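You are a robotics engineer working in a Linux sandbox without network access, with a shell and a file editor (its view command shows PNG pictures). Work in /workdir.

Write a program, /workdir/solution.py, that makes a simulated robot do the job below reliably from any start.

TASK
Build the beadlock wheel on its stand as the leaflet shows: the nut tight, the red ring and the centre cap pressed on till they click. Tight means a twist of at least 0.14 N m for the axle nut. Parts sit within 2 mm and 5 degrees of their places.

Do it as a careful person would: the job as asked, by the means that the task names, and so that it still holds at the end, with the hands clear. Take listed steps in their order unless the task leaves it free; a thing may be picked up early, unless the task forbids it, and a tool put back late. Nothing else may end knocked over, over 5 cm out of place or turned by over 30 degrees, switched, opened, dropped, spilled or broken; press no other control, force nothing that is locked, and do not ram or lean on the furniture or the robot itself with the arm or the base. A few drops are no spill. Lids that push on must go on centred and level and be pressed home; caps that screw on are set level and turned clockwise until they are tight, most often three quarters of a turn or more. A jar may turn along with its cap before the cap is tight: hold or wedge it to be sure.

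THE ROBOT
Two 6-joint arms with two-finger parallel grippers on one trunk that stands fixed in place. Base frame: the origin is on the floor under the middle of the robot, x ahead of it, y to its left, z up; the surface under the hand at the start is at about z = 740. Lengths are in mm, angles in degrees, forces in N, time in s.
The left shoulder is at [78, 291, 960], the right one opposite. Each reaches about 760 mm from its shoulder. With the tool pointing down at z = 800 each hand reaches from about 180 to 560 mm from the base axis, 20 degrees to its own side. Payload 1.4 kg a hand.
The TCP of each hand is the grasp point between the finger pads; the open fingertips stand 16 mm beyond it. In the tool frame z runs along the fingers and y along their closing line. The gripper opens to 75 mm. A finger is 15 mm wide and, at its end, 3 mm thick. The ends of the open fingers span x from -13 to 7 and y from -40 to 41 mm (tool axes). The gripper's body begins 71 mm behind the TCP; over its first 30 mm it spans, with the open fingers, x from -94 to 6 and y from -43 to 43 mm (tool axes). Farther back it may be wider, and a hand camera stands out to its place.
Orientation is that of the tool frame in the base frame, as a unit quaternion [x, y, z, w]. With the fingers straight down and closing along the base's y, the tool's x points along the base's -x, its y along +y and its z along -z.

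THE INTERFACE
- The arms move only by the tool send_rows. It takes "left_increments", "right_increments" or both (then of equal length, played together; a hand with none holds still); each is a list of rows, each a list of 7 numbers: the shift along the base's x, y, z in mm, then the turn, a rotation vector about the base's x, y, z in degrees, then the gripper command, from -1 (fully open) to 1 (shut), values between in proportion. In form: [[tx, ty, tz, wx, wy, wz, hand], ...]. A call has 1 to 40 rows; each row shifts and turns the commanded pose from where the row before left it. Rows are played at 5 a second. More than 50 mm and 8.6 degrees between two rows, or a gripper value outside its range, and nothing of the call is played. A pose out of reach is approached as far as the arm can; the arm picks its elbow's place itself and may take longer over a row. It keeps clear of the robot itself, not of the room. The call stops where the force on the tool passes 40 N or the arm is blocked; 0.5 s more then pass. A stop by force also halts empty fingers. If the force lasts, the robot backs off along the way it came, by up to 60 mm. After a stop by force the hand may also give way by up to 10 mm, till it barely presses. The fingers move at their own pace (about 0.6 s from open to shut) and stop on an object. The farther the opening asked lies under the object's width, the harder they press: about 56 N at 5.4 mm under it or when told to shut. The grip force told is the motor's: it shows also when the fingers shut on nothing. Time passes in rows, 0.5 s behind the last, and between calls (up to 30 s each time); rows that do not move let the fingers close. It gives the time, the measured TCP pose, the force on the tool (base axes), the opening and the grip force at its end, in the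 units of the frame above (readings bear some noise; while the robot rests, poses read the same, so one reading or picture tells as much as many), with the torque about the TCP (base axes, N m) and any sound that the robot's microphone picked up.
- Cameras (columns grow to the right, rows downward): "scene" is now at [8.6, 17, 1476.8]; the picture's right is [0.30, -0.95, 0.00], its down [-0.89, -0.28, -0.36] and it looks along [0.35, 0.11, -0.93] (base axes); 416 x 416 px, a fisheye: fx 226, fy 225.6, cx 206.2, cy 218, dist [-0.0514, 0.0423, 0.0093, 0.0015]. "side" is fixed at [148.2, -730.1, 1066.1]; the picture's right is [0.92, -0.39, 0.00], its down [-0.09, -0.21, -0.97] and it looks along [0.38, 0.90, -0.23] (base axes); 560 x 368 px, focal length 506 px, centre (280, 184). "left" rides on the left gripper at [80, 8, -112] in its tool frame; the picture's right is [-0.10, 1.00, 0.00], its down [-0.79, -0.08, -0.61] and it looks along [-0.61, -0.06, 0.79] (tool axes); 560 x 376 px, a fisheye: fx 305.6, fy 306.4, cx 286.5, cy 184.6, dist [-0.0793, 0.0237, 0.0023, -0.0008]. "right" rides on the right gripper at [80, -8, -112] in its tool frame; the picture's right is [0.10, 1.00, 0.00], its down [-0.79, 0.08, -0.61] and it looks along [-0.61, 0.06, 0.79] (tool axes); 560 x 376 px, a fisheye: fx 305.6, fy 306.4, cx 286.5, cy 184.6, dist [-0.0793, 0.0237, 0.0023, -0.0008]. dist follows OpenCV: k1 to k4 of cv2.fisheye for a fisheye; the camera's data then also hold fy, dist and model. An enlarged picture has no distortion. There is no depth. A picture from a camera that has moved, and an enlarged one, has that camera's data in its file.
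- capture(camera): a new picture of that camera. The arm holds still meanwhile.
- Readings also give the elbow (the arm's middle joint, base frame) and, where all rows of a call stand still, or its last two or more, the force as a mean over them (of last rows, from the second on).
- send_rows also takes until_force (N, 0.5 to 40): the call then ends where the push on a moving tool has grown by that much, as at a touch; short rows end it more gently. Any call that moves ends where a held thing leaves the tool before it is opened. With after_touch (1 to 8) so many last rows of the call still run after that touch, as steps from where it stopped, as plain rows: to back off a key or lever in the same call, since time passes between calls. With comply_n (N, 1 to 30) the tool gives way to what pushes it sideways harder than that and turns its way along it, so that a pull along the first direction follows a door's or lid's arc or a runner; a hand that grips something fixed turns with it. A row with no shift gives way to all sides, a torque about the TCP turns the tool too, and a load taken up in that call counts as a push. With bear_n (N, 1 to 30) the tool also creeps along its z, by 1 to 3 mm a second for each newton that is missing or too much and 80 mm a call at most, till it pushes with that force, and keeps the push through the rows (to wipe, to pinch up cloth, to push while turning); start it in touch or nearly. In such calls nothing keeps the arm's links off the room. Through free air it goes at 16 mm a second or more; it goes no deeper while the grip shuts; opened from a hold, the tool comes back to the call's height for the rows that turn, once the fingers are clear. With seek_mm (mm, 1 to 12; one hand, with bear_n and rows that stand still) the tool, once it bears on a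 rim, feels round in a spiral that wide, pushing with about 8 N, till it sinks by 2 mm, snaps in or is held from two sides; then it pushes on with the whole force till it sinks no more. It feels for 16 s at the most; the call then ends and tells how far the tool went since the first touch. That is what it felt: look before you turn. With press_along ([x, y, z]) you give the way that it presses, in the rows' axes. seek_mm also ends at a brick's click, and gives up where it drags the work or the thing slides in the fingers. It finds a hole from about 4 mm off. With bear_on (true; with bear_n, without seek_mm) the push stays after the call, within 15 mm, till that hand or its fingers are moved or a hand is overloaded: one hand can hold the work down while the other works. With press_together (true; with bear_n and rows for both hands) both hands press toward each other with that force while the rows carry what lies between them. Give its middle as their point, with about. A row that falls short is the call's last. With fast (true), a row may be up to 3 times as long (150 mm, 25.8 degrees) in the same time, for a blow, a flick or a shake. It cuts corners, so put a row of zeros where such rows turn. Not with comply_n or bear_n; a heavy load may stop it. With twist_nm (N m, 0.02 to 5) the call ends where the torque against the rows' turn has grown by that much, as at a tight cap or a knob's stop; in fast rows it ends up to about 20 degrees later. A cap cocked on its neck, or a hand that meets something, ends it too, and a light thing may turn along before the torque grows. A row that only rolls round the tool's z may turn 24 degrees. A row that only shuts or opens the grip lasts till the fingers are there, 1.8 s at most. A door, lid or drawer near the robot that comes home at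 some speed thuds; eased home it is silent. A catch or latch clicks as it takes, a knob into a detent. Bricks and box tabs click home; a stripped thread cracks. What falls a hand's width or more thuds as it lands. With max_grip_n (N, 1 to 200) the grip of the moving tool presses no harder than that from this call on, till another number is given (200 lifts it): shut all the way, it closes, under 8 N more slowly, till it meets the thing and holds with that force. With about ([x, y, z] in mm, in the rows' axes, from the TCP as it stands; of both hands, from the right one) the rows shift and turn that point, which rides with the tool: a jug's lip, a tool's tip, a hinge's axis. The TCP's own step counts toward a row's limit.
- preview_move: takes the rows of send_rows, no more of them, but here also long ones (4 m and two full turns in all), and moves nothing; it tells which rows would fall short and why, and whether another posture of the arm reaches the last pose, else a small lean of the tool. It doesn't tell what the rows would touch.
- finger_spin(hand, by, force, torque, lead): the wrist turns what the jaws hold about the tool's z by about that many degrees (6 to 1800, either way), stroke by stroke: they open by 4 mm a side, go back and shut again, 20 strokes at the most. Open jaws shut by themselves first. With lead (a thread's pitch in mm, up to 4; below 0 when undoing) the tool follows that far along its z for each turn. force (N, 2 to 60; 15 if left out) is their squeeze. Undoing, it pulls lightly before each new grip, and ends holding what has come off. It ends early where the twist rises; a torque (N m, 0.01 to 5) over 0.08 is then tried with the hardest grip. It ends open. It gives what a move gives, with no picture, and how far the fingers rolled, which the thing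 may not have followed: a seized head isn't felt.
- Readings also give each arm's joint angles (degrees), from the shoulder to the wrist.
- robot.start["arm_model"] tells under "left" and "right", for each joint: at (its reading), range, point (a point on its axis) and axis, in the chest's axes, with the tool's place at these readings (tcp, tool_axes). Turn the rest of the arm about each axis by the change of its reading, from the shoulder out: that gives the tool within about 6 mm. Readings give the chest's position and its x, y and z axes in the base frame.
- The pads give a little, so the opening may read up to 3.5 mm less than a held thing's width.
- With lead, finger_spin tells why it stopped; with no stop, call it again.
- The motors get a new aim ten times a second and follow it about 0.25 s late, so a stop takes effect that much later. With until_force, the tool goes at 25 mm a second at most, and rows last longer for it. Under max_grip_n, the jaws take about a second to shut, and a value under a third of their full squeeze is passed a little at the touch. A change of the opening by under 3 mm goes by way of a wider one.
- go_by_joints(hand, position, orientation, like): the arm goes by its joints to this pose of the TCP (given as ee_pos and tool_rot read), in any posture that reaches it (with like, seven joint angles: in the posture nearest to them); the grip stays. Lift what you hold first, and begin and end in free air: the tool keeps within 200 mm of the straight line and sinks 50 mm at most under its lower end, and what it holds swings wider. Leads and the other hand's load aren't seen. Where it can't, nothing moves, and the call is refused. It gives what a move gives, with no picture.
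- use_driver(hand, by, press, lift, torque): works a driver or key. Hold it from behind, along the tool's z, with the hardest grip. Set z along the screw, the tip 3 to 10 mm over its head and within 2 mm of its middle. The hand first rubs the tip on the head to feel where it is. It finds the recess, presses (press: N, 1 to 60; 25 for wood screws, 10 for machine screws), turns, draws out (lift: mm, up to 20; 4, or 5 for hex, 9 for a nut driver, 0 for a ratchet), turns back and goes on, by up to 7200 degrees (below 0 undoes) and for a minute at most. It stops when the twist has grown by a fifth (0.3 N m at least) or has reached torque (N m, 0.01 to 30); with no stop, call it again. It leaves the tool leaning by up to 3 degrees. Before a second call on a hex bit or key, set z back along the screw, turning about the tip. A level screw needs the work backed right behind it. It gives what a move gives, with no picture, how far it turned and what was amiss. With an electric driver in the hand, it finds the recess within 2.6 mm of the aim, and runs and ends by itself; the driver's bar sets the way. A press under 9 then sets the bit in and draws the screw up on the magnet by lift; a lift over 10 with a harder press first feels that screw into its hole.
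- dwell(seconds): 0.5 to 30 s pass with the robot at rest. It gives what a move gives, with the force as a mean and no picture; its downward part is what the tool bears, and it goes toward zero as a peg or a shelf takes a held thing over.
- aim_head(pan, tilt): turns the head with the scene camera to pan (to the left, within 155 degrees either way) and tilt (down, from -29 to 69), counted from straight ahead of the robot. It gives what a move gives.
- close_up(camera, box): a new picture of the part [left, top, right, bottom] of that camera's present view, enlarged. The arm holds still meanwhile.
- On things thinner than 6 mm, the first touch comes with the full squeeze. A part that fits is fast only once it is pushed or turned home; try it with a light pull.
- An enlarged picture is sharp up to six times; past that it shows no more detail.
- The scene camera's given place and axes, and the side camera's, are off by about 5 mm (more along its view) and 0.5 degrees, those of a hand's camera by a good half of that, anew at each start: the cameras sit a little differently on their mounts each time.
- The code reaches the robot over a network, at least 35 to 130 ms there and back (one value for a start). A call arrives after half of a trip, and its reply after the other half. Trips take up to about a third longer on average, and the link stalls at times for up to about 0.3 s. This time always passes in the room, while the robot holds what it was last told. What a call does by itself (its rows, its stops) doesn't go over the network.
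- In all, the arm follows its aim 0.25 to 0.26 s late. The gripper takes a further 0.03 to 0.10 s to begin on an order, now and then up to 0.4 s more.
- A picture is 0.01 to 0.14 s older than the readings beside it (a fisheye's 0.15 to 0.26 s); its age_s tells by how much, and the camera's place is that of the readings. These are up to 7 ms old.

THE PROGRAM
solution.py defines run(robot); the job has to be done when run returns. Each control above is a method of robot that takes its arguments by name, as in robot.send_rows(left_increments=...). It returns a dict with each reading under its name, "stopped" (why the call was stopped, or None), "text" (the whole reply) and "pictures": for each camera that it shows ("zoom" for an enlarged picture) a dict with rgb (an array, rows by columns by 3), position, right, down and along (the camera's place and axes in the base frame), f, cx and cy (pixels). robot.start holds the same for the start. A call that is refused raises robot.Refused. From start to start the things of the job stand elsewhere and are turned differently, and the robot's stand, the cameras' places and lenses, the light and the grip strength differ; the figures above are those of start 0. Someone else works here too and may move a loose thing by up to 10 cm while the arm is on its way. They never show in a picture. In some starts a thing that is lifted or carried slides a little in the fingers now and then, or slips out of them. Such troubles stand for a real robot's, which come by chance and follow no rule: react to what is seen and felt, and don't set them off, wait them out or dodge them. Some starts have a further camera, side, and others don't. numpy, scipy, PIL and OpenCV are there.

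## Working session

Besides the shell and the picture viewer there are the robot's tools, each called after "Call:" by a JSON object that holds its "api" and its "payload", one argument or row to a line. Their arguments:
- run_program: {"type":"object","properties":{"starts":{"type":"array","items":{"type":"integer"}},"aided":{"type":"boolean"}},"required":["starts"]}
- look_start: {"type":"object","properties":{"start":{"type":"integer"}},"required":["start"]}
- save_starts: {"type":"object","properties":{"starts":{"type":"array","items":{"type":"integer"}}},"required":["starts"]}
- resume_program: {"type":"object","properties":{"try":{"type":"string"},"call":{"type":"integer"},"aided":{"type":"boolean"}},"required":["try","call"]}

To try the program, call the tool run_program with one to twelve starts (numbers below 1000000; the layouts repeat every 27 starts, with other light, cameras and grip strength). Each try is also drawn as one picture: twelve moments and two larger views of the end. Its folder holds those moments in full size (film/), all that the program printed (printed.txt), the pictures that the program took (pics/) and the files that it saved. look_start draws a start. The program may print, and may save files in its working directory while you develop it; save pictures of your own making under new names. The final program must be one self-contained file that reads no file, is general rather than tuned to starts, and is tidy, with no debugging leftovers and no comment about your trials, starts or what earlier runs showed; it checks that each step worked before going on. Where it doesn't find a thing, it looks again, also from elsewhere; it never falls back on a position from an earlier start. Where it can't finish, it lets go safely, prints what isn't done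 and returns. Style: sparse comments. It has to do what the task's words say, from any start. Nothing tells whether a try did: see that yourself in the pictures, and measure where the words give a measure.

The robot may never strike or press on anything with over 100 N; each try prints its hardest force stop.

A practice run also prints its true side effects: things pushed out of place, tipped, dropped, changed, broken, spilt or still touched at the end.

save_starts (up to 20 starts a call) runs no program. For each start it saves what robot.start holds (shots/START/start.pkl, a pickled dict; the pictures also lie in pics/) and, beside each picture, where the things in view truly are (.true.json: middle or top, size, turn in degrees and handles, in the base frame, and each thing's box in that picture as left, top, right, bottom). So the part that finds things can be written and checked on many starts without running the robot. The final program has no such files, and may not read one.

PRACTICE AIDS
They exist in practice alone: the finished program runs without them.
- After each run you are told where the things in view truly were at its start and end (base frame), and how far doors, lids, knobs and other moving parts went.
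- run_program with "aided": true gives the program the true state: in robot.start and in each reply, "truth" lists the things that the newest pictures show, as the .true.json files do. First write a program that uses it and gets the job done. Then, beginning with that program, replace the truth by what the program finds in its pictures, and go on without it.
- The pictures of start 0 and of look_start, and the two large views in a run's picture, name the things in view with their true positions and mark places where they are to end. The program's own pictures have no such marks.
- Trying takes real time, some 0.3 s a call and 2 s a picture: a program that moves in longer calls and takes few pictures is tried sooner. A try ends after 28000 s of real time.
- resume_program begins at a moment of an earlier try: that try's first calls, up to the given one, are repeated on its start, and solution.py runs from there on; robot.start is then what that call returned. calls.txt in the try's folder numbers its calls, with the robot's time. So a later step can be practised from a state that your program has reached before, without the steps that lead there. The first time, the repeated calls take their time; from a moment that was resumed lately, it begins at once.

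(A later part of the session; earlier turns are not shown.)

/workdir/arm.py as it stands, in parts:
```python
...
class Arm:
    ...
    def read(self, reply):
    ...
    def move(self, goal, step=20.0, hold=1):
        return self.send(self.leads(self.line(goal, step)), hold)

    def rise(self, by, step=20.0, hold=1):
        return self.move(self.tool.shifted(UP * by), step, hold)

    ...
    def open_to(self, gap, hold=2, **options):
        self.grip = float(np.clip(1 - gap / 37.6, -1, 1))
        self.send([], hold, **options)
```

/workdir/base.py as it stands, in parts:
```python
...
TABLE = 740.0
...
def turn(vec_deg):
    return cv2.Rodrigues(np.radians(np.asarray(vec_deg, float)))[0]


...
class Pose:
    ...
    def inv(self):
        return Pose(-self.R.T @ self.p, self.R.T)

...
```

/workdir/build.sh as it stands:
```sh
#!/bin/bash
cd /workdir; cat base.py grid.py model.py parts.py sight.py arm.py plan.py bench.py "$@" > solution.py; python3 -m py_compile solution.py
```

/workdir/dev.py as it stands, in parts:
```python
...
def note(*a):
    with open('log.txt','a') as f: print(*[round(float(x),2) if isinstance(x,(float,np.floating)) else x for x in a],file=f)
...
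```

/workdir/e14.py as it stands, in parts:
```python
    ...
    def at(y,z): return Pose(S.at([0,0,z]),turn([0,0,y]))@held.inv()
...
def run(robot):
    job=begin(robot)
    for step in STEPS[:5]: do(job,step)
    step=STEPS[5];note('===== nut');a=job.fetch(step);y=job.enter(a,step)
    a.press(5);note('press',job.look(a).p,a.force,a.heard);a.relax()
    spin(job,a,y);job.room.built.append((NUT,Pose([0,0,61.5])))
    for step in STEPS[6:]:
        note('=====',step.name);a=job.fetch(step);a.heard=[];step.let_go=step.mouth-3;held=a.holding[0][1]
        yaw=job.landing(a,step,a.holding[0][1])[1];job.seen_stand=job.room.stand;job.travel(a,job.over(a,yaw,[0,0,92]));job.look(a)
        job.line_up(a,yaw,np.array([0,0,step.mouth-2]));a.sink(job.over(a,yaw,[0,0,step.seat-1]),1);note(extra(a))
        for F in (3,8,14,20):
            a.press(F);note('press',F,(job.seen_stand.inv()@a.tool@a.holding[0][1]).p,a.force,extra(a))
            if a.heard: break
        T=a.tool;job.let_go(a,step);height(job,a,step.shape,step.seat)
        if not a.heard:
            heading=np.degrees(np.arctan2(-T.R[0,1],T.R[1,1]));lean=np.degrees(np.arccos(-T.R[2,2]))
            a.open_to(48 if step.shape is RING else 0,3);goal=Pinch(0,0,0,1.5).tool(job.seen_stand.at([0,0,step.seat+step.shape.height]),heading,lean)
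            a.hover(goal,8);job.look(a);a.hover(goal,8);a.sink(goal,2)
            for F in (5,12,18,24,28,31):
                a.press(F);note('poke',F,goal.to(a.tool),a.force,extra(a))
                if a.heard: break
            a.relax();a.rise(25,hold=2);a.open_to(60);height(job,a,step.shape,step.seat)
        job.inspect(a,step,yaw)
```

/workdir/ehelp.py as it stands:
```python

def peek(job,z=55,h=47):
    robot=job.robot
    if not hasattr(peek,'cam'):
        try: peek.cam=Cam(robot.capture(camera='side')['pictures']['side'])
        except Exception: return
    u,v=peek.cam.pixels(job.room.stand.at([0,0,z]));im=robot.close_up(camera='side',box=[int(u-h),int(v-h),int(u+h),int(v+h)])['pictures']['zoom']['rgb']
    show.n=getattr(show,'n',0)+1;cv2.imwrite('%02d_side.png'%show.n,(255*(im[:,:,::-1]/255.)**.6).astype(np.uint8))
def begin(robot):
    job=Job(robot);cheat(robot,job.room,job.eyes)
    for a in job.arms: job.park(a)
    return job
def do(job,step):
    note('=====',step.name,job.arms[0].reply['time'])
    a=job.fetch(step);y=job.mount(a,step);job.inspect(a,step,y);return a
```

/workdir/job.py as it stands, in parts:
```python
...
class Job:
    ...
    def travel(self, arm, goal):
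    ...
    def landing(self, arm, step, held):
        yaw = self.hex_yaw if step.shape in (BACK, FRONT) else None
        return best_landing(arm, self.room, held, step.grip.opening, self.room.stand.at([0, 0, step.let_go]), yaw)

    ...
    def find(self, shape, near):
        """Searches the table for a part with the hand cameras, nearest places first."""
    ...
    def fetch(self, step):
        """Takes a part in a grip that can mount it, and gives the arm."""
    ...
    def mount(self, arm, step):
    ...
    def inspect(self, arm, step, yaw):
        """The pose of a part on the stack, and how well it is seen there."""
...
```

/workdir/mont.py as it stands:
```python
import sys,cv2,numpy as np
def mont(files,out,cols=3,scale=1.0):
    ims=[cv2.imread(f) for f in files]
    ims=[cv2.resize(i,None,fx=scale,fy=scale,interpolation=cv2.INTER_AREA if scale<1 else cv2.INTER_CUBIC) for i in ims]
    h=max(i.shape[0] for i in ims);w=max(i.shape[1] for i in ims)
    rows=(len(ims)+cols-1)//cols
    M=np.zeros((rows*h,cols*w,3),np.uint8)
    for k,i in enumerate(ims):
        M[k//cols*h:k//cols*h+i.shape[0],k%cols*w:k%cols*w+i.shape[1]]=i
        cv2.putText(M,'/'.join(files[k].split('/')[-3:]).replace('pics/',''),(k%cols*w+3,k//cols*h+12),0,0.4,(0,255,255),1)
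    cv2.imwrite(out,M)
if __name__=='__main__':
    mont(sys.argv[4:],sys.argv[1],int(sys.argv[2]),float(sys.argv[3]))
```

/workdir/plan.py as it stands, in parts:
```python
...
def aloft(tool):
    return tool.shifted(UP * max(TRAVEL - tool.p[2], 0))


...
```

```bash
cd /workdir; grep -v "fix\|   stand\|   hand\|still\|since\|  lag\|locate" runs/027_start1/log.txt | cut -c1-330 > /tmp/l; grep "=====\|try\|wiggle\|placed" /tmp/l | head -24; sed -n '/===== nut/,$p' /tmp/l
```

```text
===== hub 2.0
 try [ 0.28 -0.33 67.65] 0.05 [0.6 0.3 1.1] []
placed [-0.18 -0.02 26.05] -0.09 0.07 0.56
===== back rim half 2.0
 try [-0.46 -0.54 45.69] 0.32 [ 0.2 -0.3  1.8] []
placed [ 0.01 -0.24 18.01] -0.01 0.09 0.7
===== tyre 138.5
 try [ 1.15  0.7  21.7 ] 0.2 [2.  1.2 3.3] []
placed [ 0.04  0.37 19.17] 0.23 0.61 0.8
===== brass ring 202.8
 try [-0.38 -0.53 53.79] 0.07 [ 1.3 -0.8  0.6] []
placed [-0.   -0.06 30.68] -0.07 0.16 0.7
===== front rim half 212.4
```

```bash
cd /workdir && tail -22 runs/027_start1/log.txt | cut -c1-260; ls runs/027_start1 | sort -n | tail -3; awk '{print $1,$2,$4}' runs/027_start1/calls.txt | sed -n '1,75p' | tr '\n' ';'
```

```text
   still [-0.09 -0.04 -0.04  0.    0.   -0.02] 0.61 [-0.08 -0.07 -0.06 -0.   -0.   -0.36] 0.61
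   stand [-0.09 -0.04 -0.04  0.    0.   -0.02] 0.61 True
placed [-0.   -0.06 30.68] -0.07 0.16 0.7
hub [-0.06 -0.43 26.12] 158.03 0.72
===== front rim half 212.4
plan 3.84 right [np.float64(49.40248900665445), 10]
   fix [-0.73  0.69 -0.28  0.08 -0.17  0.12] 2 [0.27 0.26 0.24]
   locate [ 301.08 -134.22  740.  ] 154.09 0.69 True
plan 3.83 right [np.float64(49.519922991727825), 10]
    lag [-0.23  0.09 -0.04  0.92  0.2  -0.01] [ 1  1  1 -1  1  1]
   fix [ 0.1  -0.79 -0.16  0.06  0.15 -0.18] 3 [0.21 0.19 0.2 ]
   locate [ 300.71 -134.55  740.  ] 153.95 0.67 True
above [-2.85 -2.95 -0.17 -0.77  0.53 -0.07]
    lag [-0.    0.16 -0.21  0.52 -0.12  0.01] [ 1  1  1 -1  1  1]
   fix [-0.02 -0.08  0.3   0.12 -0.05 -0.08] 1 [0.21 0.19 0.19]
   locate [ 301.22 -133.98  740.  ] 153.99 0.66 True
above [-0.89  0.12 -0.71 -0.25  0.5   0.06]
down [ 0.    0.79  0.11  0.25 -0.16  0.03] [-0.3 -0.4  3.8]
gap 42.5 43.4 [-0.51  0.85 -0.3   0.1  -0.09  0.09] [-0.6 -0.1  1. ]
   fix [-0.29  0.02 -0.33 -0.08  0.08  0.09] 2 [0.19 0.17 0.18]
   grip [-0.17 -0.42  0.    0.07 -0.1  -0.2 ] 0.69
STOPPED stopped in row 5 (right hand): the held thing left the tool; the commanded pose is now the measured one
81_locate.png
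82_locate.png
83_grip.png
1 2.0 send_rows;2 4.2 send_rows;3 8.8 send_rows;4 10.0 send_rows;5 10.1 close_up;6 10.3 close_up;7 10.9 close_up;8 12.6 send_rows;9 14.4 send_rows;10 14.5 close_up;11 15.3 close_up;12 18.1 send_rows;13 20.1 send_rows;14 20.2 close_up;15 21.0 close_up;16 24.2 send_rows;17 24.2 close_up;18 24.9 close_up;19 28.2 send_rows;20 29.2 send_rows;21 30.8 send_rows;22 30.9 close_up;23 31.6 close_up;24 33.4 send_rows;25 33.5 close_up;26 35.4 send_rows;27 36.8 send_rows;28 38.0 send_rows;29 38.1 close_up;30 41.3 send_rows;31 41.4 close_up;32 44.2 send_rows;33 44.3 close_up;34 46.8 send_rows;35 46.9 close_up;36 51.0 send_rows;37 52.6 send_rows;38 52.7 close_up;39 54.9 send_rows;40 56.4 send_rows;41 57.9 send_rows;42 59.9 send_rows;43 60.0 close_up;44 60.9 close_up;45 64.3 send_rows;46 67.9 send_rows;47 71.9 send_rows;48 73.1 send_rows;49 73.2 close_up;50 73.5 close_up;51 74.2 close_up;52 76.7 send_rows;53 78.5 send_rows;54 78.6 close_up;55 79.3 close_up;56 83.8 send_rows;57 86.3 send_rows;58 86.4 close_up;59 87.1 close_up;60 90.3 send_rows;61 90.4 close_up;62 91.1 close_up;63 94.5 send_rows;64 95.5 send_rows;65 97.0 send_rows;66 97.1 close_up;67 97.9 close_up;68 99.8 send_rows;69 99.9 close_up;70 102.6 send_rows;71 104.8 send_rows;72 106.2 send_rows;73 106.3 close_up;74 110.3 send_rows;75 110.4 close_up;
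```

```bash
cd /workdir && python3 - <<'E'
s=open('ehelp.py').read()
s=s[:s.index('def do(')]+'''def fetch(job,step):
    for i in range(3):
        try: return job.fetch(step)
        except Slipped:
            a=job.working;a.holding=[];a.open_to(step.grip.opening);a.rise(30);job.room.places[step.shape]=job.last_place
def do(job,step):
    note('=====',step.name,job.arms[0].reply['time'])
    a=fetch(job,step);y=job.mount(a,step);job.inspect(a,step,y);return a
'''
open('ehelp.py','w').write(s)
s=open('e14.py').read().replace('job.fetch(step)','fetch(job,step)')
open('e14.py','w').write(s)
E
./build.sh devdata.py dev.py job.py ehelp.py e14.py
```

```text
(no output)
```

Call:
{"api": "run_program", "payload": {
  "starts": [1]
}}

```text
start 1: the program crashed; ended at 242 s after 153 calls; force stops 0; side effects: none; picture: runs/028_start1/film.png
truly, at the start (base frame, mm): hexagon hub middle [377.0, 61.0, 758.0], turned 158.0 degrees; back rim half middle [472.0, 163.0, 748.0], turned 15.0 degrees; brass weight ring middle [236.0, 9.0, 753.0], turned -152.0 degrees; crawler tyre middle [591.0, 41.0, 762.0], turned 92.0 degrees; front rim half middle [301.0, -135.0, 753.0], turned 154.0 degrees; axle nut middle [494.0, -115.0, 748.0], turned -76.0 degrees; beadlock ring middle [356.0, -229.0, 743.0], turned -13.0 degrees; centre cap middle [255.0, -78.0, 745.0], turned 25.0 degrees; door lever middle [467.0, 483.0, 1021.0], turned to -0.0 degrees (shut 0.0, open 40.0); door middle [263.0, 687.0, 999.0], turned to 0.0 degrees (shut 0.0, open 100.0); wheel leaflet middle [566.0, -316.0, 873.0], turned -128.0 degrees; wheel stand middle [410.0, -35.0, 776.0], turned -135.0 degrees; printed bumper middle [131.0, -251.0, 749.0], turned -51.0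 degrees
truly, at the end (base frame, mm): hexagon hub middle [410.0, -36.0, 784.0], turned 160.0 degrees; back rim half middle [410.0, -36.0, 765.0], turned -20.0 degrees; brass weight ring middle [231.0, 10.0, 753.0], turned -148.0 degrees; crawler tyre middle [410.0, -36.0, 782.0], turned 52.0 degrees; front rim half middle [301.0, -135.0, 753.0], turned 154.0 degrees; axle nut middle [494.0, -115.0, 748.0], turned -76.0 degrees; beadlock ring middle [356.0, -229.0, 743.0], turned -13.0 degrees; centre cap middle [255.0, -78.0, 745.0], turned 25.0 degrees; wheel stand middle [410.0, -35.0, 776.0], turned -135.0 degrees; door lever middle [467.0, 483.0, 1021.0], turned to -0.0 degrees (shut 0.0, open 40.0); printed bumper middle [131.0, -251.0, 749.0], turned -51.0 degrees; door middle [263.0, 687.0, 999.0], turned to 0.0 degrees (shut 0.0, open 100.0)
truly, parts that move: door lever turns from 0 (shut) to 40 (open) degrees: -0 at the start, -0 to -0 on the way, -0 at the end; door turns from 0 (shut) to 100 (open) degrees: 0 at the start, 0 to 0 on the way, 0 at the end; brown mailer lid turns from 90 (shut) to 0 (open) degrees: -0 at the start, -0 to -0 on the way, -0 at the end; brown mailer back wall turns from 90 (shut) to 0 (open) degrees: -0 at the start, -0 to -0 on the way, -0 at the end; brown mailer tuck flap turns from 90 (shut) to 0 (open) degrees: -0 at the start, -0 to -0 on the way, -0 at the end; brown mailer front wall turns from 90 (shut) to 0 (open) degrees: 0 at the start, 0 to 0 on the way, 0 at the end
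Traceback (most recent call last):
  File "solution.py", line 1601, in run
    for step in STEPS[:5]: do(job,step)
                           ~~^^^^^^^^^^
  File "solution.py", line 1563, in do
    a=fetch(job,step);y=job.mount(a,step);job.inspect(a,step,y);return a
                        ~~~~~~~~~^^^^^^^^
  File "solution.py", line 1516, in mount
    yaw = self.enter(arm, step)
  File "solution.py", line 1490, in enter
    self.travel(arm, self.over(arm, yaw, [0, 0, 92]))
    ~~~~~~~~~~~^^^^^^^^^^^^^^^^^^^^^^^^^^^^^^^^^^^^^^
  File "solution.py", line 1308, in travel
    arm.move(aloft(arm.tool), hold=0)
    ~~~~~~~~^^^^^^^^^^^^^^^^^^^^^^^^^
  File "solution.py", line 793, in move
    return self.send(self.leads(self.line(goal, step)), hold)
           ~~~~~~~~~^^^^^^^^^^^^^^^^^^^^^^^^^^^^^^^^^^^^^^^^^
  File "solution.py", line 752, in send
    raise Slipped("the part slipped out of the %s hand" % self.side)
<run_path>.Slipped: the part slipped out of the right hand
```

```bash
cd /workdir; grep -v "fix\|   stand\|   hand\|still\|since\|  lag\|locate" runs/028_start1/log.txt | cut -c1-330 > /tmp/l; grep "=====\|try\|wiggle\|placed\|STOP" /tmp/l | head -24; sed -n '/===== nut/,$p' /tmp/l
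```

```text
===== hub 2.0
 try [-0.03  0.01 67.37] 0.52 [ 0.5 -0.6  2.5] []
placed [-0.1   0.05 27.35] 2.51 0.12 0.55
===== back rim half 2.0
 try [-0.72  0.09 45.42] 0.2 [ 0.2 -0.5  1.5] []
placed [-0.13 -0.05 17.88] 0.31 0.5 0.66
===== tyre 136.1
 try [-1.96 -0.49 19.68] 0.51 [-0.2  2.6  3.4] []
placed [-0.32 -0.6  19.52] 0.1 0.35 0.83
===== brass ring 205.3
STOPPED stopped in row 5 (right hand): the held thing left the tool; the commanded pose is now the measured one
```

```bash
cd /workdir && tail -12 runs/028_start1/log.txt | cut -c1-200; tail -8 runs/028_start1/calls.txt; cat runs/028_start1/printed.txt | head -5; f=$(ls runs/028_start1 | grep png | sort -n | tail -2 | sed 's#^#runs/028_start1/#'); python3 mont.py v/a.png 3 0.8 $f runs/027_start1/83_grip.png
```

```text
plan 9.22 right [np.float64(105.37549481754985), 30]
    lag [ 0.1   0.2  -0.59  0.45 -0.14 -0.2 ] [ 1  1  1 -1  1  1]
   fix [-0.04  0.07  0.53 -0.07  0.02  0.1 ] 1 [0.22 0.15 0.17]
   locate [235.82   9.31 740.  ] -152.0 0.67 True
above [0.63 2.12 0.53 0.07 0.   0.14]
down [-0.3   0.5   0.45  0.07 -0.01  0.15] [0.9 0.7 2. ]
gap 50.2 50.7 [-0.32  0.89  0.47  0.04 -0.02  0.12] [ 0.8 -1.4  0.4]
   fix [-0.85 -0.25 -0.24 -0.06  0.06  0.01] 2 [0.18 0.13 0.15]
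   grip [ 0.56  0.18  0.01  0.15  0.11 -0.02] 0.73
   hand [ 0.03  0.18 -0.23  0.09 -0.04 -0.08] 0.76 [ 0.05  0.17 -0.26  0.04 -0.04 -0.18] 0.77
      since grip [-0.18 -0.05  0.11  0.07 -0.1   0.02]
STOPPED stopped in row 5 (right hand): the held thing left the tool; the commanded pose is now the measured one
146 233.6 s send_rows
147 234.6 s send_rows
148 236.2 s send_rows
149 236.3 s close_up
150 236.9 s close_up
151 238.8 s send_rows
152 238.9 s close_up
153 241.6 s send_rows
Traceback (most recent call last):
```

View /workdir/v/a.png

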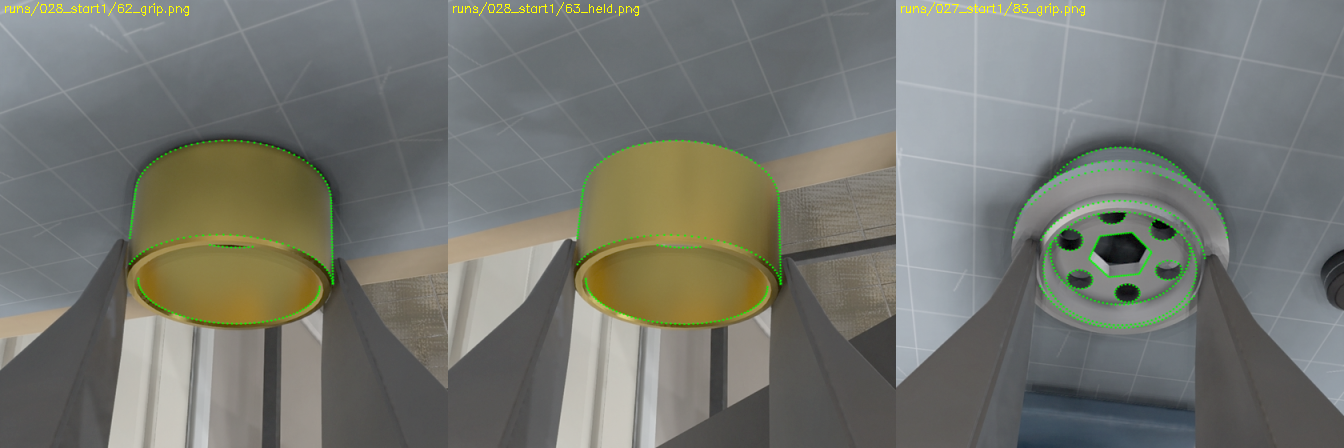

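```bash
cd /workdir && python3 - <<'E'
s=open('job.py').read()
s+='''
    def recover(self, step):
        """Frees the hand after a mishap and finds the part again."""
        arm, room, shape = self.working, self.room, step.shape
        if arm.holding:
            fell = (arm.tool @ arm.holding[0][1]).p
            note("FELL FROM", fell, arm.gap)
            room.places[shape], arm.holding = Pose([*fell[:2], TABLE]), []
        arm.open_to(step.grip.opening)
        arm.move(aloft(arm.tool))
        self.find(shape, room.places[shape].p)
'''
open('job.py','w').write(s)
s=open('ehelp.py').read()
s=s[:s.index('def fetch(')]+'''def fetch(job,step):
    for i in range(3):
        try:
            a=job.fetch(step);job.travel(a,Pose(job.room.stand.at([0,0,92]),turn([0,0,job.landing(a,step,a.holding[0][1])[1]]))@a.holding[0][1].inv());return a
        except Slipped: job.recover(step)
def do(job,step):
    note('=====',step.name,job.arms[0].reply['time'])
    a=fetch(job,step);y=job.mount(a,step);job.inspect(a,step,y);return a
'''
open('ehelp.py','w').write(s)
E
./build.sh devdata.py dev.py job.py ehelp.py e14.py
```

```text
(no output)
```

Call:
{"api": "run_program", "payload": {
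  "starts": [1]
}}

```text
start 1: the program ran to its end; ended at 1161 s after 593 calls; force stops 0; side effects: none; picture: runs/029_start1/film.png
truly, at the start (base frame, mm): hexagon hub middle [377.0, 61.0, 758.0], turned 158.0 degrees; back rim half middle [472.0, 163.0, 748.0], turned 15.0 degrees; brass weight ring middle [236.0, 9.0, 753.0], turned -152.0 degrees; crawler tyre middle [591.0, 41.0, 762.0], turned 92.0 degrees; front rim half middle [301.0, -135.0, 753.0], turned 154.0 degrees; axle nut middle [494.0, -115.0, 748.0], turned -76.0 degrees; beadlock ring middle [356.0, -229.0, 743.0], turned -13.0 degrees; centre cap middle [255.0, -78.0, 745.0], turned 25.0 degrees; door lever middle [467.0, 483.0, 1021.0], turned to -0.0 degrees (shut 0.0, open 40.0); door middle [263.0, 687.0, 999.0], turned to 0.0 degrees (shut 0.0, open 100.0); wheel leaflet middle [566.0, -316.0, 873.0], turned -128.0 degrees; wheel stand middle [410.0, -35.0, 776.0], turned -135.0 degrees; printed bumper middle [131.0, -251.0, 749.0], turned -51.0 degrees
truly, at the end (base frame, mm): hexagon hub middle [410.0, -36.0, 784.0], turned 151.0 degrees; back rim half middle [410.0, -36.0, 765.0], turned -29.0 degrees; brass weight ring middle [410.0, -36.0, 782.0], turned 132.0 degrees; crawler tyre middle [410.0, -36.0, 781.0], turned 44.0 degrees; front rim half middle [410.0, -36.0, 796.0], turned 152.0 degrees; axle nut middle [410.0, -35.0, 810.0], turned -105.0 degrees; beadlock ring middle [410.0, -36.0, 808.0], turned 19.0 degrees; centre cap middle [410.0, -35.0, 819.0], turned -18.0 degrees; wheel stand middle [410.0, -35.0, 776.0], turned -135.0 degrees; door lever middle [467.0, 483.0, 1021.0], turned to -0.0 degrees (shut 0.0, open 40.0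); wheel leaflet middle [566.0, -316.0, 873.0], turned -128.0 degrees; door middle [263.0, 687.0, 999.0], turned to 0.0 degrees (shut 0.0, open 100.0); printed bumper middle [131.0, -251.0, 749.0], turned -51.0 degrees
truly, parts that move: door lever turns from 0 (shut) to 40 (open) degrees: -0 at the start, -0 to -0 on the way, -0 at the end; door turns from 0 (shut) to 100 (open) degrees: 0 at the start, 0 to 0 on the way, 0 at the end; brown mailer lid turns from 90 (shut) to 0 (open) degrees: -0 at the start, -0 to -0 on the way, -0 at the end; brown mailer back wall turns from 90 (shut) to 0 (open) degrees: -0 at the start, -0 to -0 on the way, -0 at the end; brown mailer tuck flap turns from 90 (shut) to 0 (open) degrees: -0 at the start, -0 to -0 on the way, -0 at the end; brown mailer front wall turns from 90 (shut) to 0 (open) degrees: 0 at the start, 0 to 0 on the way, 0 at the end
```

```bash
cd /workdir; grep -v "fix\|   stand\|   hand\|still\|since\|  lag\|locate" runs/029_start1/log.txt | cut -c1-330 > /tmp/l; grep "=====\|try\|wiggle\|placed\|STOP\|FELL\|round" /tmp/l | head -24; sed -n '/===== nut/,$p' /tmp/l
```

```text
===== hub 2.0
 try [ 0.46  0.32 67.62] 0.12 [0.8 0.3 1.7] []
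placed [-0.13 -0.11 26.13] -0.56 0.16 0.56
===== back rim half 2.0
 try [-0.85 -0.04 43.28] 0.24 [0.1 1.4 1.2] []
placed [ 0.23  0.03 17.84] -0.08 0.09 0.67
===== tyre 140.4
 try [ 0.58  0.58 23.7 ] 0.29 [-0.4  1.9  4.6] []
 wiggle [ 0.07  0.36 23.48] 0.15 [1.3 1.4 4. ] []
 try [ 0.2  -2.21 23.49] 0.12 [-1.6  0.8  3.3] []
 wiggle [ 0.61 -1.96 23.09] 0.24 [-1.8  1.5  3.9] []
 try [ 0.21  0.41 19.74] 0.53 [0.1 0.8 3.2] []
placed [-0.05  0.03 19.5 ] -0.01 0.14 0.87
===== brass ring 254.0
 try [ 0.69  1.63 58.93] 0.99 [ 0.9 -0.1  2.4] []
 wiggle [-1.02 -4.32 52.87] 2.41 [-1.1 -1.2  0.5] []
placed [-0.18  0.04 30.19] 0.31 0.41 0.68
===== front rim half 263.4
 try [-0.25 -1.38 49.35] 0.2 [ 0.7 -0.1  1.4] []
placed [-0.12 -0.2  43.81] -0.09 0.27 0.71
===== nut
 try [ 0.02 -0.55 67.68] 0.85 [ 1.1 -0.5  3.6] []
STOPPED stopped in row 16 (right hand): the torque grew by the amount asked; the commanded pose is now the measured one
===== red ring
===== nut
plan 2.98 right [np.float64(23.093373006775355), 20]
plan 2.95 right [np.float64(23.11817732147581), 20]
above [-0.4   0.11 -2.38  0.06  0.47  0.17]
down [ 0.1  -0.17  0.07  0.14  0.17  0.11] [ 0.1 -1.1  1.6]
gap 18.5 20 [-0.29  0.06 -0.13  0.04  0.24  0.14] [2.7 0.  0.8]
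   grip [-0.15  0.29 -0.   -0.02  0.18 -0.01] 0.61
 rehearse [ 0.09  0.29 -0.28] 0.13
 try [ 0.02 -0.55 67.68] 0.85 [ 1.1 -0.5  3.6] []
press [ 0.09 -0.67 67.71] [-1.3 -1.8  7.5] []
range -90.0 90.0
stroke 0 None lag [ 0.29  1.27 -1.03  0.66  0.67  0.68] F [-3.8 -3.9  2.5] T [0.03 0.07 0.05] gap 19.0 ["right joints allow a turn about the tool's z of: [20.0, -210.0]"] pos [-0.47 -0.8  67.23] 0.18
  nut [-0.06  0.04 66.76] 0.55 hand [-1.55 -0.08 -0.34] stand [410.09 -34.84 740.04] -44.86
stroke 1 None lag [ 0.24  1.51 -1.38  0.92  0.37  0.81] F [-3.8 -3.7  2.4] T [0.04 0.05 0.07] gap 18.9 ["right joints allow a turn about the tool's z of: [20.0, -210.0]"] pos [ 0.04 -1.16 66.66] 0.36
  nut [-0.06  0.06 66.48] 0.58 hand [-0.24 -0.73  0.27] stand [410.09 -34.84 740.04] -44.86
stroke 2 None lag [ 0.2   1.07 -0.89  0.56  0.52  0.84] F [-4.4 -3.4  2.9] T [0.06 0.05 0.08] gap 19.0 ["right joints allow a turn about the tool's z of: [20.0, -210.0]"] pos [-0.73 -1.05 65.11] 0.42
  nut [-0.06 -0.1  65.92] 0.56 hand [-0.65 -1.82  0.04] stand [410.09 -34.84 740.04] -44.86
stroke 3 None lag [ 0.18  1.2  -1.01  0.59  0.33  0.83] F [-4.6 -4.6  1.7] T [0.03 0.05 0.06] gap 19.2 ["right joints allow a turn about the tool's z of: [20.0, -210.0]"] pos [-0.24 -1.27 65.13] 0.43
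  nut [-0.07  0.12 65.34] 0.54 hand [ 0.3  -0.67  0.37] stand [410.09 -34.84 740.04] -44.86
stroke 4 None lag [ 0.2   1.   -0.5   0.11  0.41  1.11] F [-5.1 -5.   3. ] T [ 0.02 -0.01  0.03] gap 19.2 ["right joints allow a turn about the tool's z of: [20.0, -210.0]"] pos [-0.4 -1.3 65.1] 0.67
  nut [-0.2  -0.1  64.73] 0.53 hand [ 0.5  -1.43 -0.06] stand [410.09 -34.84 740.04] -44.86
stroke 5 None lag [ 0.19  1.1  -0.71  0.24  0.5   0.65] F [-4.9 -3.8  2.9] T [0.08 0.01 0.05] gap 19.2 ["right joints allow a turn about the tool's z of: [20.0, -210.0]"] pos [-0.78 -1.25 64.31] 0.25
  nut [-0.15 -0.02 64.23] 0.53 hand [-0.25 -1.37  0.26] stand [410.09 -34.84 740.04] -44.86
stroke 6 None lag [ 0.27  1.03 -0.84  0.47  0.41  0.76] F [-2.9 -4.2  1.9] T [0.07 0.07 0.06] gap 19.1 ["right joints allow a turn about the tool's z of: [20.0, -210.0]"] pos [ 0.15 -1.38 62.77] 0.27
  nut [-0.27 -0.34 63.55] 0.52 hand [-1.06 -1.75 -0.58] stand [410.09 -34.84 740.04] -44.86
stroke 7 None lag [ 0.26  1.15 -0.98  0.5   0.41  0.63] F [-3.6 -4.2  1.9] T [0.07 0.02 0.06] gap 19.0 ["right joints allow a turn about the tool's z of: [20.0, -210.0]"] pos [ 0.07 -1.56 62.45] 0.17
  nut [ 0.09 -0.01 63.43] 0.5 hand [-0.09 -1.29  0.42] stand [410.09 -34.84 740.04] -44.86
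stroke 8 None lag [ 0.13  1.12 -0.99  0.58  0.33  0.71] F [-4.  -3.5  1.8] T [0.02 0.05 0.08] gap 19.0 ["right joints allow a turn about the tool's z of: [20.0, -210.0]"] pos [-0.6  -1.32 62.07] 0.36
  nut [ 0.16 -0.12 62.92] 0.49 hand [-0.   -1.34  0.15] stand [410.09 -34.84 740.04] -44.86
stroke 9 None lag [ 0.1   1.2  -1.11  0.66  0.23  0.75] F [-3.6 -4.1  1.4] T [0.06 0.05 0.06] gap 18.9 ["right joints allow a turn about the tool's z of: [20.0, -210.0]"] pos [-0.56 -1.44 61.71] 0.44
  nut [ 0.28  0.04 62.49] 0.48 hand [ 1.64 -0.39  0.29] stand [410.09 -34.84 740.04] -44.86
stroke 10 None lag [ 0.15  1.01 -0.64  0.18  0.54  0.74] F [-3.6 -4.   2.6] T [ 0.06 -0.02  0.07] gap 19.0 ["right joints allow a turn about the tool's z of: [20.0, -210.0]"] pos [-1.21 -1.41 61.64] 0.37
  nut [-0.1  -0.26 61.95] 0.49 hand [ 0.39 -1.56  0.18] stand [410.09 -34.84 740.04] -44.86
stroke 11 None lag [ 0.16  1.33 -0.78  0.29  0.51  1.26] F [-4.4 -3.8  3. ] T [0.03 0.04 0.11] gap 18.8 ["right joints allow a turn about the tool's z of: [20.0, -210.0]"] pos [-1.08 -1.29 62.97] 0.86
  nut [-0.01 -0.25 61.5 ] 0.45 hand [-0.81 -2.    0.13] stand [410.09 -34.84 740.04] -44.86
stroke 12 None lag [ 0.36  0.82 -0.76  0.32 -0.47  0.75] F [-3.1 -4.   1.4] T [0.05 0.06 0.08] gap 18.8 ["right joints allow a turn about the tool's z of: [20.0, -210.0]"] pos [ 3.76 -2.52 59.25] 0.19
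  nut [-0.1  -0.13 61.38] 0.5 hand [ 1.19 -1.33 -0.14] stand [410.09 -34.84 740.04] -44.86
stroke 13 None lag [ 0.34  0.89 -1.06  0.7  -0.55  0.83] F [-4.1 -6.   0.4] T [ 0.07 -0.01  0.09] gap 18.9 ["right joints allow a turn about the tool's z of: [20.0, -210.0]"] pos [ 3.88 -2.42 58.49] 0.28
  nut [-0.26 -0.01 61.29] 0.47 hand [-0.17 -1.29 -0.53] stand [410.09 -34.84 740.04] -44.86
stroke 14 None lag [ 0.29  0.79 -1.03  0.76 -0.25  0.92] F [-4.6 -5.5  1.3] T [ 0.08 -0.04  0.1 ] gap 19.2 ["right joints allow a turn about the tool's z of: [20.0, -210.0]"] pos [ 2.5  -2.16 57.62] 0.41
  nut [ 0.12 -0.23 61.31] 0.51 hand [-0.11 -0.36 -0.36] stand [410.09 -34.84 740.04] -44.86
STOPPED stopped in row 16 (right hand): the torque grew by the amount asked; the commanded pose is now the measured one
stroke 15 stopped in row 16 (right hand): the torque grew by the amount asked; the commanded pose is now the measured one lag [ 0.   -0.76 -0.4   0.06 -0.33  0.02] F [ 1.  -0.7  0.5] T [-0.07  0.04 -0.17] gap 19.2 ["right joints allow a turn about the tool's z of: [120.0, -120.0]", 'stopped in row 16 (right hand): the torque gre
  nut [-0.07 -0.21 61.32] 0.51 hand [-1.31 -0.65 -0.6 ] stand [410.09 -34.84 740.04] -44.86
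stroke 16 None lag [ 0.25  1.58 -2.29  2.34 -0.68  3.22] F [-4.  -5.6  2.8] T [0.06 0.01 0.13] gap 19.2 ["right joints allow a turn about the tool's z of: [30.0, -210.0]"] pos [ 3.58 -2.13 58.53] 2.58
  nut [-0.21  0.09 61.1 ] 0.47 hand [-0.55 -1.13 -1.06] stand [410.09 -34.84 740.04] -44.86
stroke 17 None lag [ 0.15  1.15 -1.54  1.67 -0.67  3.31] F [-2.1 -3.3  2. ] T [0.   0.08 0.13] gap 18.7 ["right joints allow a turn about the tool's z of: [30.0, -210.0]"] pos [ 2.83 -1.89 58.19] 2.76
  nut [-0.15 -0.16 61.21] 0.48 hand [-0.68 -1.49 -0.03] stand [410.09 -34.84 740.04] -44.86
stroke 18 None lag [ 0.44  1.63 -2.23  2.32 -1.39  3.51] F [-3.5 -4.8  1.1] T [0.01 0.06 0.12] gap 19.2 ["right joints allow a turn about the tool's z of: [30.0, -210.0]"] pos [ 7.45 -2.48 59.44] 2.65
  nut [-0.13 -0.37 61.35] 0.49 hand [-0.03 -0.21 -1.03] stand [410.09 -34.84 740.04] -44.86
stroke 19 None lag [ 0.14  1.38 -2.07  2.23 -0.27  3.53] F [-3.4 -5.5  1.5] T [ 0.05 -0.01  0.08] gap 19.2 ["right joints allow a turn about the tool's z of: [30.0, -210.0]"] pos [ 1.37 -1.94 57.71] 2.98
  nut [-0.13 -0.26 61.28] 0.49 hand [-0.88 -0.81 -0.83] stand [410.09 -34.84 740.04] -44.86
stroke 20 None lag [ 0.36  1.45 -2.09  2.17 -1.05  3.42] F [-2.1 -5.6  1.2] T [0.05 0.   0.13] gap 19.0 ["right joints allow a turn about the tool's z of: [30.0, -210.0]"] pos [ 5.69 -2.55 58.53] 2.65
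  nut [-0.17 -0.4  61.2 ] 0.48 hand [-0.01 -0.85 -1.17] stand [410.09 -34.84 740.04] -44.86
stroke 21 None lag [ 0.32  1.42 -2.1   2.28 -0.63  3.62] F [-3.7 -5.1  1.6] T [0.03 0.02 0.15] gap 18.8 ["right joints allow a turn about the tool's z of: [30.0, -210.0]"] pos [ 4.   -2.16 57.94] 2.87
  nut [-0.15 -0.1  61.27] 0.5 hand [-0.47 -0.78  0.22] stand [410.09 -34.84 740.04] -44.86
twist 0.1 dq [-0.06 -0.04  0.05 -0.08 -0.03 -0.19] lag 1.77 T [ 0.07 -0.16 -0.02] 18.7 ["right joints allow a turn about the tool's z of: [230.0, -10.0]"]
twist 0.2 dq [-0.08  0.02 -0.04  0.05 -0.01 -0.16] lag 2.28 T [ 0.06 -0.14  0.05] 18.7 ["right joints allow a turn about the tool's z of: [230.0, -10.0]"]
twist 0.3 dq [-0.13  0.01 -0.    0.   -0.08 -0.11] lag 2.75 T [ 0.08 -0.16  0.09] 18.7 ["right joints allow a turn about the tool's z of: [230.0, -10.0]"]
twist 0.4 dq [-0.2   0.08 -0.16  0.25 -0.1  -0.09] lag 3.25 T [ 0.12 -0.21  0.07] 18.7 ["right joints allow a turn about the tool's z of: [220.0, -10.0]"]
twist 0.5 dq [-0.2   0.09 -0.17  0.23 -0.09 -0.02] lag 3.71 T [ 0.04 -0.25  0.13] 18.7 ["right joints allow a turn about the tool's z of: [220.0, -10.0]"]
twist 0.6 dq [-0.23  0.1  -0.18  0.12 -0.17  0.41] lag 3.8 T [ 0.14 -0.2   0.13] 18.7 ["right joints allow a turn about the tool's z of: [220.0, -10.0]"]
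twist 0.7 dq [-0.25  0.2  -0.34  0.25 -0.22  0.79] lag 3.94 T [ 0.08 -0.29  0.13] 18.7 ["right joints allow a turn about the tool's z of: [220.0, -10.0]"]
twist 0.8 dq [-0.28  0.14 -0.25  0.04 -0.29  1.2 ] lag 4.06 T [ 0.1  -0.23  0.16] 18.7 ["right joints allow a turn about the tool's z of: [220.0, -10.0]"]
twist 0.9 dq [-0.32  0.2  -0.34  0.07 -0.39  1.7 ] lag 4.09 T [ 0.1  -0.24  0.19] 18.7 ["right joints allow a turn about the tool's z of: [220.0, -10.0]"]
twist 1.0 dq [-0.37  0.22 -0.35  0.04 -0.51  2.21] lag 4.09 T [ 0.12 -0.22  0.16] 18.7 ["right joints allow a turn about the tool's z of: [220.0, -10.0]"]
twist 1.1 dq [-0.42  0.23 -0.35 -0.06 -0.64  2.68] lag 4.14 T [ 0.1  -0.22  0.17] 18.7 ["right joints allow a turn about the tool's z of: [220.0, -20.0]"]
twist 1.2 dq [-0.49  0.2  -0.28 -0.2  -0.81  3.12] lag 4.22 T [ 0.06 -0.29  0.16] 18.7 ["right joints allow a turn about the tool's z of: [220.0, -20.0]"]
twist 1.3 dq [-0.5   0.21 -0.29 -0.3  -0.85  3.78] lag 4.08 T [ 0.12 -0.14  0.16] 18.7 ["right joints allow a turn about the tool's z of: [220.0, -20.0]"]
twist 1.4 dq [-0.61  0.34 -0.47 -0.18 -1.09  4.11] lag 4.27 T [-0.03 -0.14  0.17] 18.7 ["right joints allow a turn about the tool's z of: [220.0, -20.0]"]
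twist 1.5 dq [-0.65  0.27 -0.37 -0.4  -1.2   4.6 ] lag 4.29 T [ 0.12 -0.28  0.18] 18.7 ["right joints allow a turn about the tool's z of: [220.0, -20.0]"]
(array([-0.16, -0.18, 61.24]), 0.49244146443669856) -44.86
===== red ring
plan 3.07 right [np.float64(13.50231975961645), 10]
plan 3.08 right [np.float64(13.65207854828484), 10]
above [ 1.03 -0.57  0.92 -0.57 -0.32 -2.09]
down [ 1.45  0.03  0.26  0.11 -0.3  -1.6 ] [ 1.3 -1.   7.3]
gap 56.5 58 [ 1.61  0.77 -0.03 -0.03 -0.4  -3.16] [-0.2  0.2  0.4]
   grip [-0.08  0.52 -0.    0.1   0.33  0.01] 0.72
 rehearse [0.94 1.4  1.69] 0.26
 rehearse [0.39 0.32 0.47] 0.17
["right joints allow a turn about the tool's z of: [120.0, -110.0]", 'heard: snap']
press 3 [ 0.47 -0.23 63.69] [-1.3 -0.4  7.4] ["right joints allow a turn about the tool's z of: [130.0, -110.0]"]
press 8 [ 0.83 -0.72 63.29] [ 0.2  0.5 10.8] ["right joints allow a turn about the tool's z of: [130.0, -110.0]"]
press 14 [ 0.86 -1.07 62.84] [-3.5 -2.  15.9] ["right joints allow a turn about the tool's z of: [130.0, -110.0]"]
press 20 [ 0.87 -1.45 62.41] [-2.9 -1.8 22.5] ["right joints allow a turn about the tool's z of: [130.0, -110.0]"]
height [ 0.07  0.22 64.39] 0.15 0.75
poke 5 [-0.61 -1.37  0.1  -0.06  0.39  1.99] [-2.3 -1.2  7.2] ["right joints allow a turn about the tool's z of: [130.0, -100.0]"]
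poke 12 [-0.75 -1.81 -0.58 -0.08  0.51  2.86] [-2.1 -1.7 14.4] ["right joints allow a turn about the tool's z of: [130.0, -100.0]"]
poke 18 [-0.68 -2.76 -1.12 -0.12  0.64  3.81] [-1.1 -1.7 20.3] ["right joints allow a turn about the tool's z of: [140.0, -100.0]"]
poke 24 [-1.49 -3.63 -2.13 -0.27  0.96  4.7 ] [-1.4 -0.8 25.1] ["right joints allow a turn about the tool's z of: [140.0, -100.0]"]
poke 28 [-3.09 -5.71 -7.17 -0.81  1.92  5.87] [-2.4 -0.7 28.3] ["right joints allow a turn about the tool's z of: [140.0, -100.0]"]
STOPPED stopped in row 5 (right hand): the arm was blocked (hand on something outside); the commanded pose is now the measured one
poke 31 [ 0.62 -2.37 -0.03 -0.09  0.91  6.54] [-0.3  0.6  5.4] ["right joints allow a turn about the tool's z of: [140.0, -100.0]", 'stops so far: 1', 'stopped in row 5 (right hand): the arm was blocked (hand on something outside); the commanded pose is now the measured one']
height [ 0.1   0.05 64.35] 0.21 0.76
placed [ 0.01  0.   64.15] 0.07 0.14 0.75
===== cap
plan 4.38 right [np.float64(78.70285643618207), 10]
plan 4.43 right [np.float64(78.8368016181985), 10]
above [ 3.61  6.8   9.33  2.06 -0.42  1.1 ]
above [ 3.51  4.67  6.72  1.21 -0.35  0.35]
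above [ 2.63  2.99  3.43  0.9  -0.28 -0.23]
above [ 2.17  1.18  3.27  0.52 -0.32 -0.42]
down [ 1.1   1.06  2.68  0.59 -0.5  -0.13] [0.6 0.  2.7]
gap 17.6 19 [ 1.54  0.08  2.92  0.6  -0.41 -0.35] [-1.2 -1.8  4.6]
   grip [ 0.45 -0.16  0.   -0.13 -0.04 -0.01] 0.63
 rehearse [-0.47 -2.49 -0.54] 0.82
 rehearse [-0.41 -1.71  1.74] 0.88
 rehearse [0.59 0.43 2.15] 0.49
["right joints allow a turn about the tool's z of: [120.0, -110.0]", 'stops so far: 1']
press 3 [-0.31 -0.26 73.78] [-1.8 -1.8  7.8] ["right joints allow a turn about the tool's z of: [120.0, -110.0]", 'stops so far: 1']
press 8 [-0.68 -0.8  72.57] [-1.3 -0.7 12.4] ["right joints allow a turn about the tool's z of: [120.0, -110.0]", 'heard: snap', 'stops so far: 1']
press 14 [-0.36 -1.25 72.03] [-3.1 -2.8 19.1] ["right joints allow a turn about the tool's z of: [120.0, -110.0]", 'stops so far: 1']
press 20 [-0.11 -2.04 71.54] [-3.  -1.8 25.7] ["right joints allow a turn about the tool's z of: [120.0, -110.0]", 'stops so far: 1']
height [-0.    0.05 72.93] 0.37 0.64
poke 5 [-0.18 -2.29 -0.36 -0.2   0.25 -0.2 ] [-1.  -0.9  8.6] ["right joints allow a turn about the tool's z of: [120.0, -110.0]", 'stops so far: 1']
poke 12 [-0.12 -2.97 -1.11 -0.27  0.38 -0.26] [-3.1 -2.4 16.2] ["right joints allow a turn about the tool's z of: [120.0, -110.0]", 'stops so far: 1']
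poke 18 [ 0.1  -3.87 -1.59 -0.47  0.61 -0.33] [-3.1 -1.5 23.5] ["right joints allow a turn about the tool's z of: [120.0, -110.0]", 'stops so far: 1']
poke 24 [-2.5  -5.82 -7.31 -1.27  1.69 -0.39] [-2.2 -0.5 27. ] ["right joints allow a turn about the tool's z of: [120.0, -110.0]", 'stops so far: 1']
STOPPED stopped in row 5 (right hand): the arm was blocked (hand on something outside); the commanded pose is now the measured one
poke 28 [ 0.86 -2.82 -0.91 -0.52  0.8  -0.3 ] [0.2 1.  6.3] ["right joints allow a turn about the tool's z of: [120.0, -110.0]", 'stops so far: 2', 'stopped in row 5 (right hand): the arm was blocked (hand on something outside); the commanded pose is now the measured one']
STOPPED stopped in row 5 (right hand): the arm was blocked (hand on something outside); the commanded pose is now the measured one
poke 31 [ 0.97 -2.63 -0.72 -0.69  1.02 -0.3 ] [0.9 0.6 5.9] ["right joints allow a turn about the tool's z of: [120.0, -110.0]", 'stops so far: 3', 'stopped in row 5 (right hand): the arm was blocked (hand on something outside); the commanded pose is now the measured one']
height [ 0.    0.24 72.41] 0.34 0.6
placed [-0.07  0.06 73.17] 0.0 0.16 0.62
```

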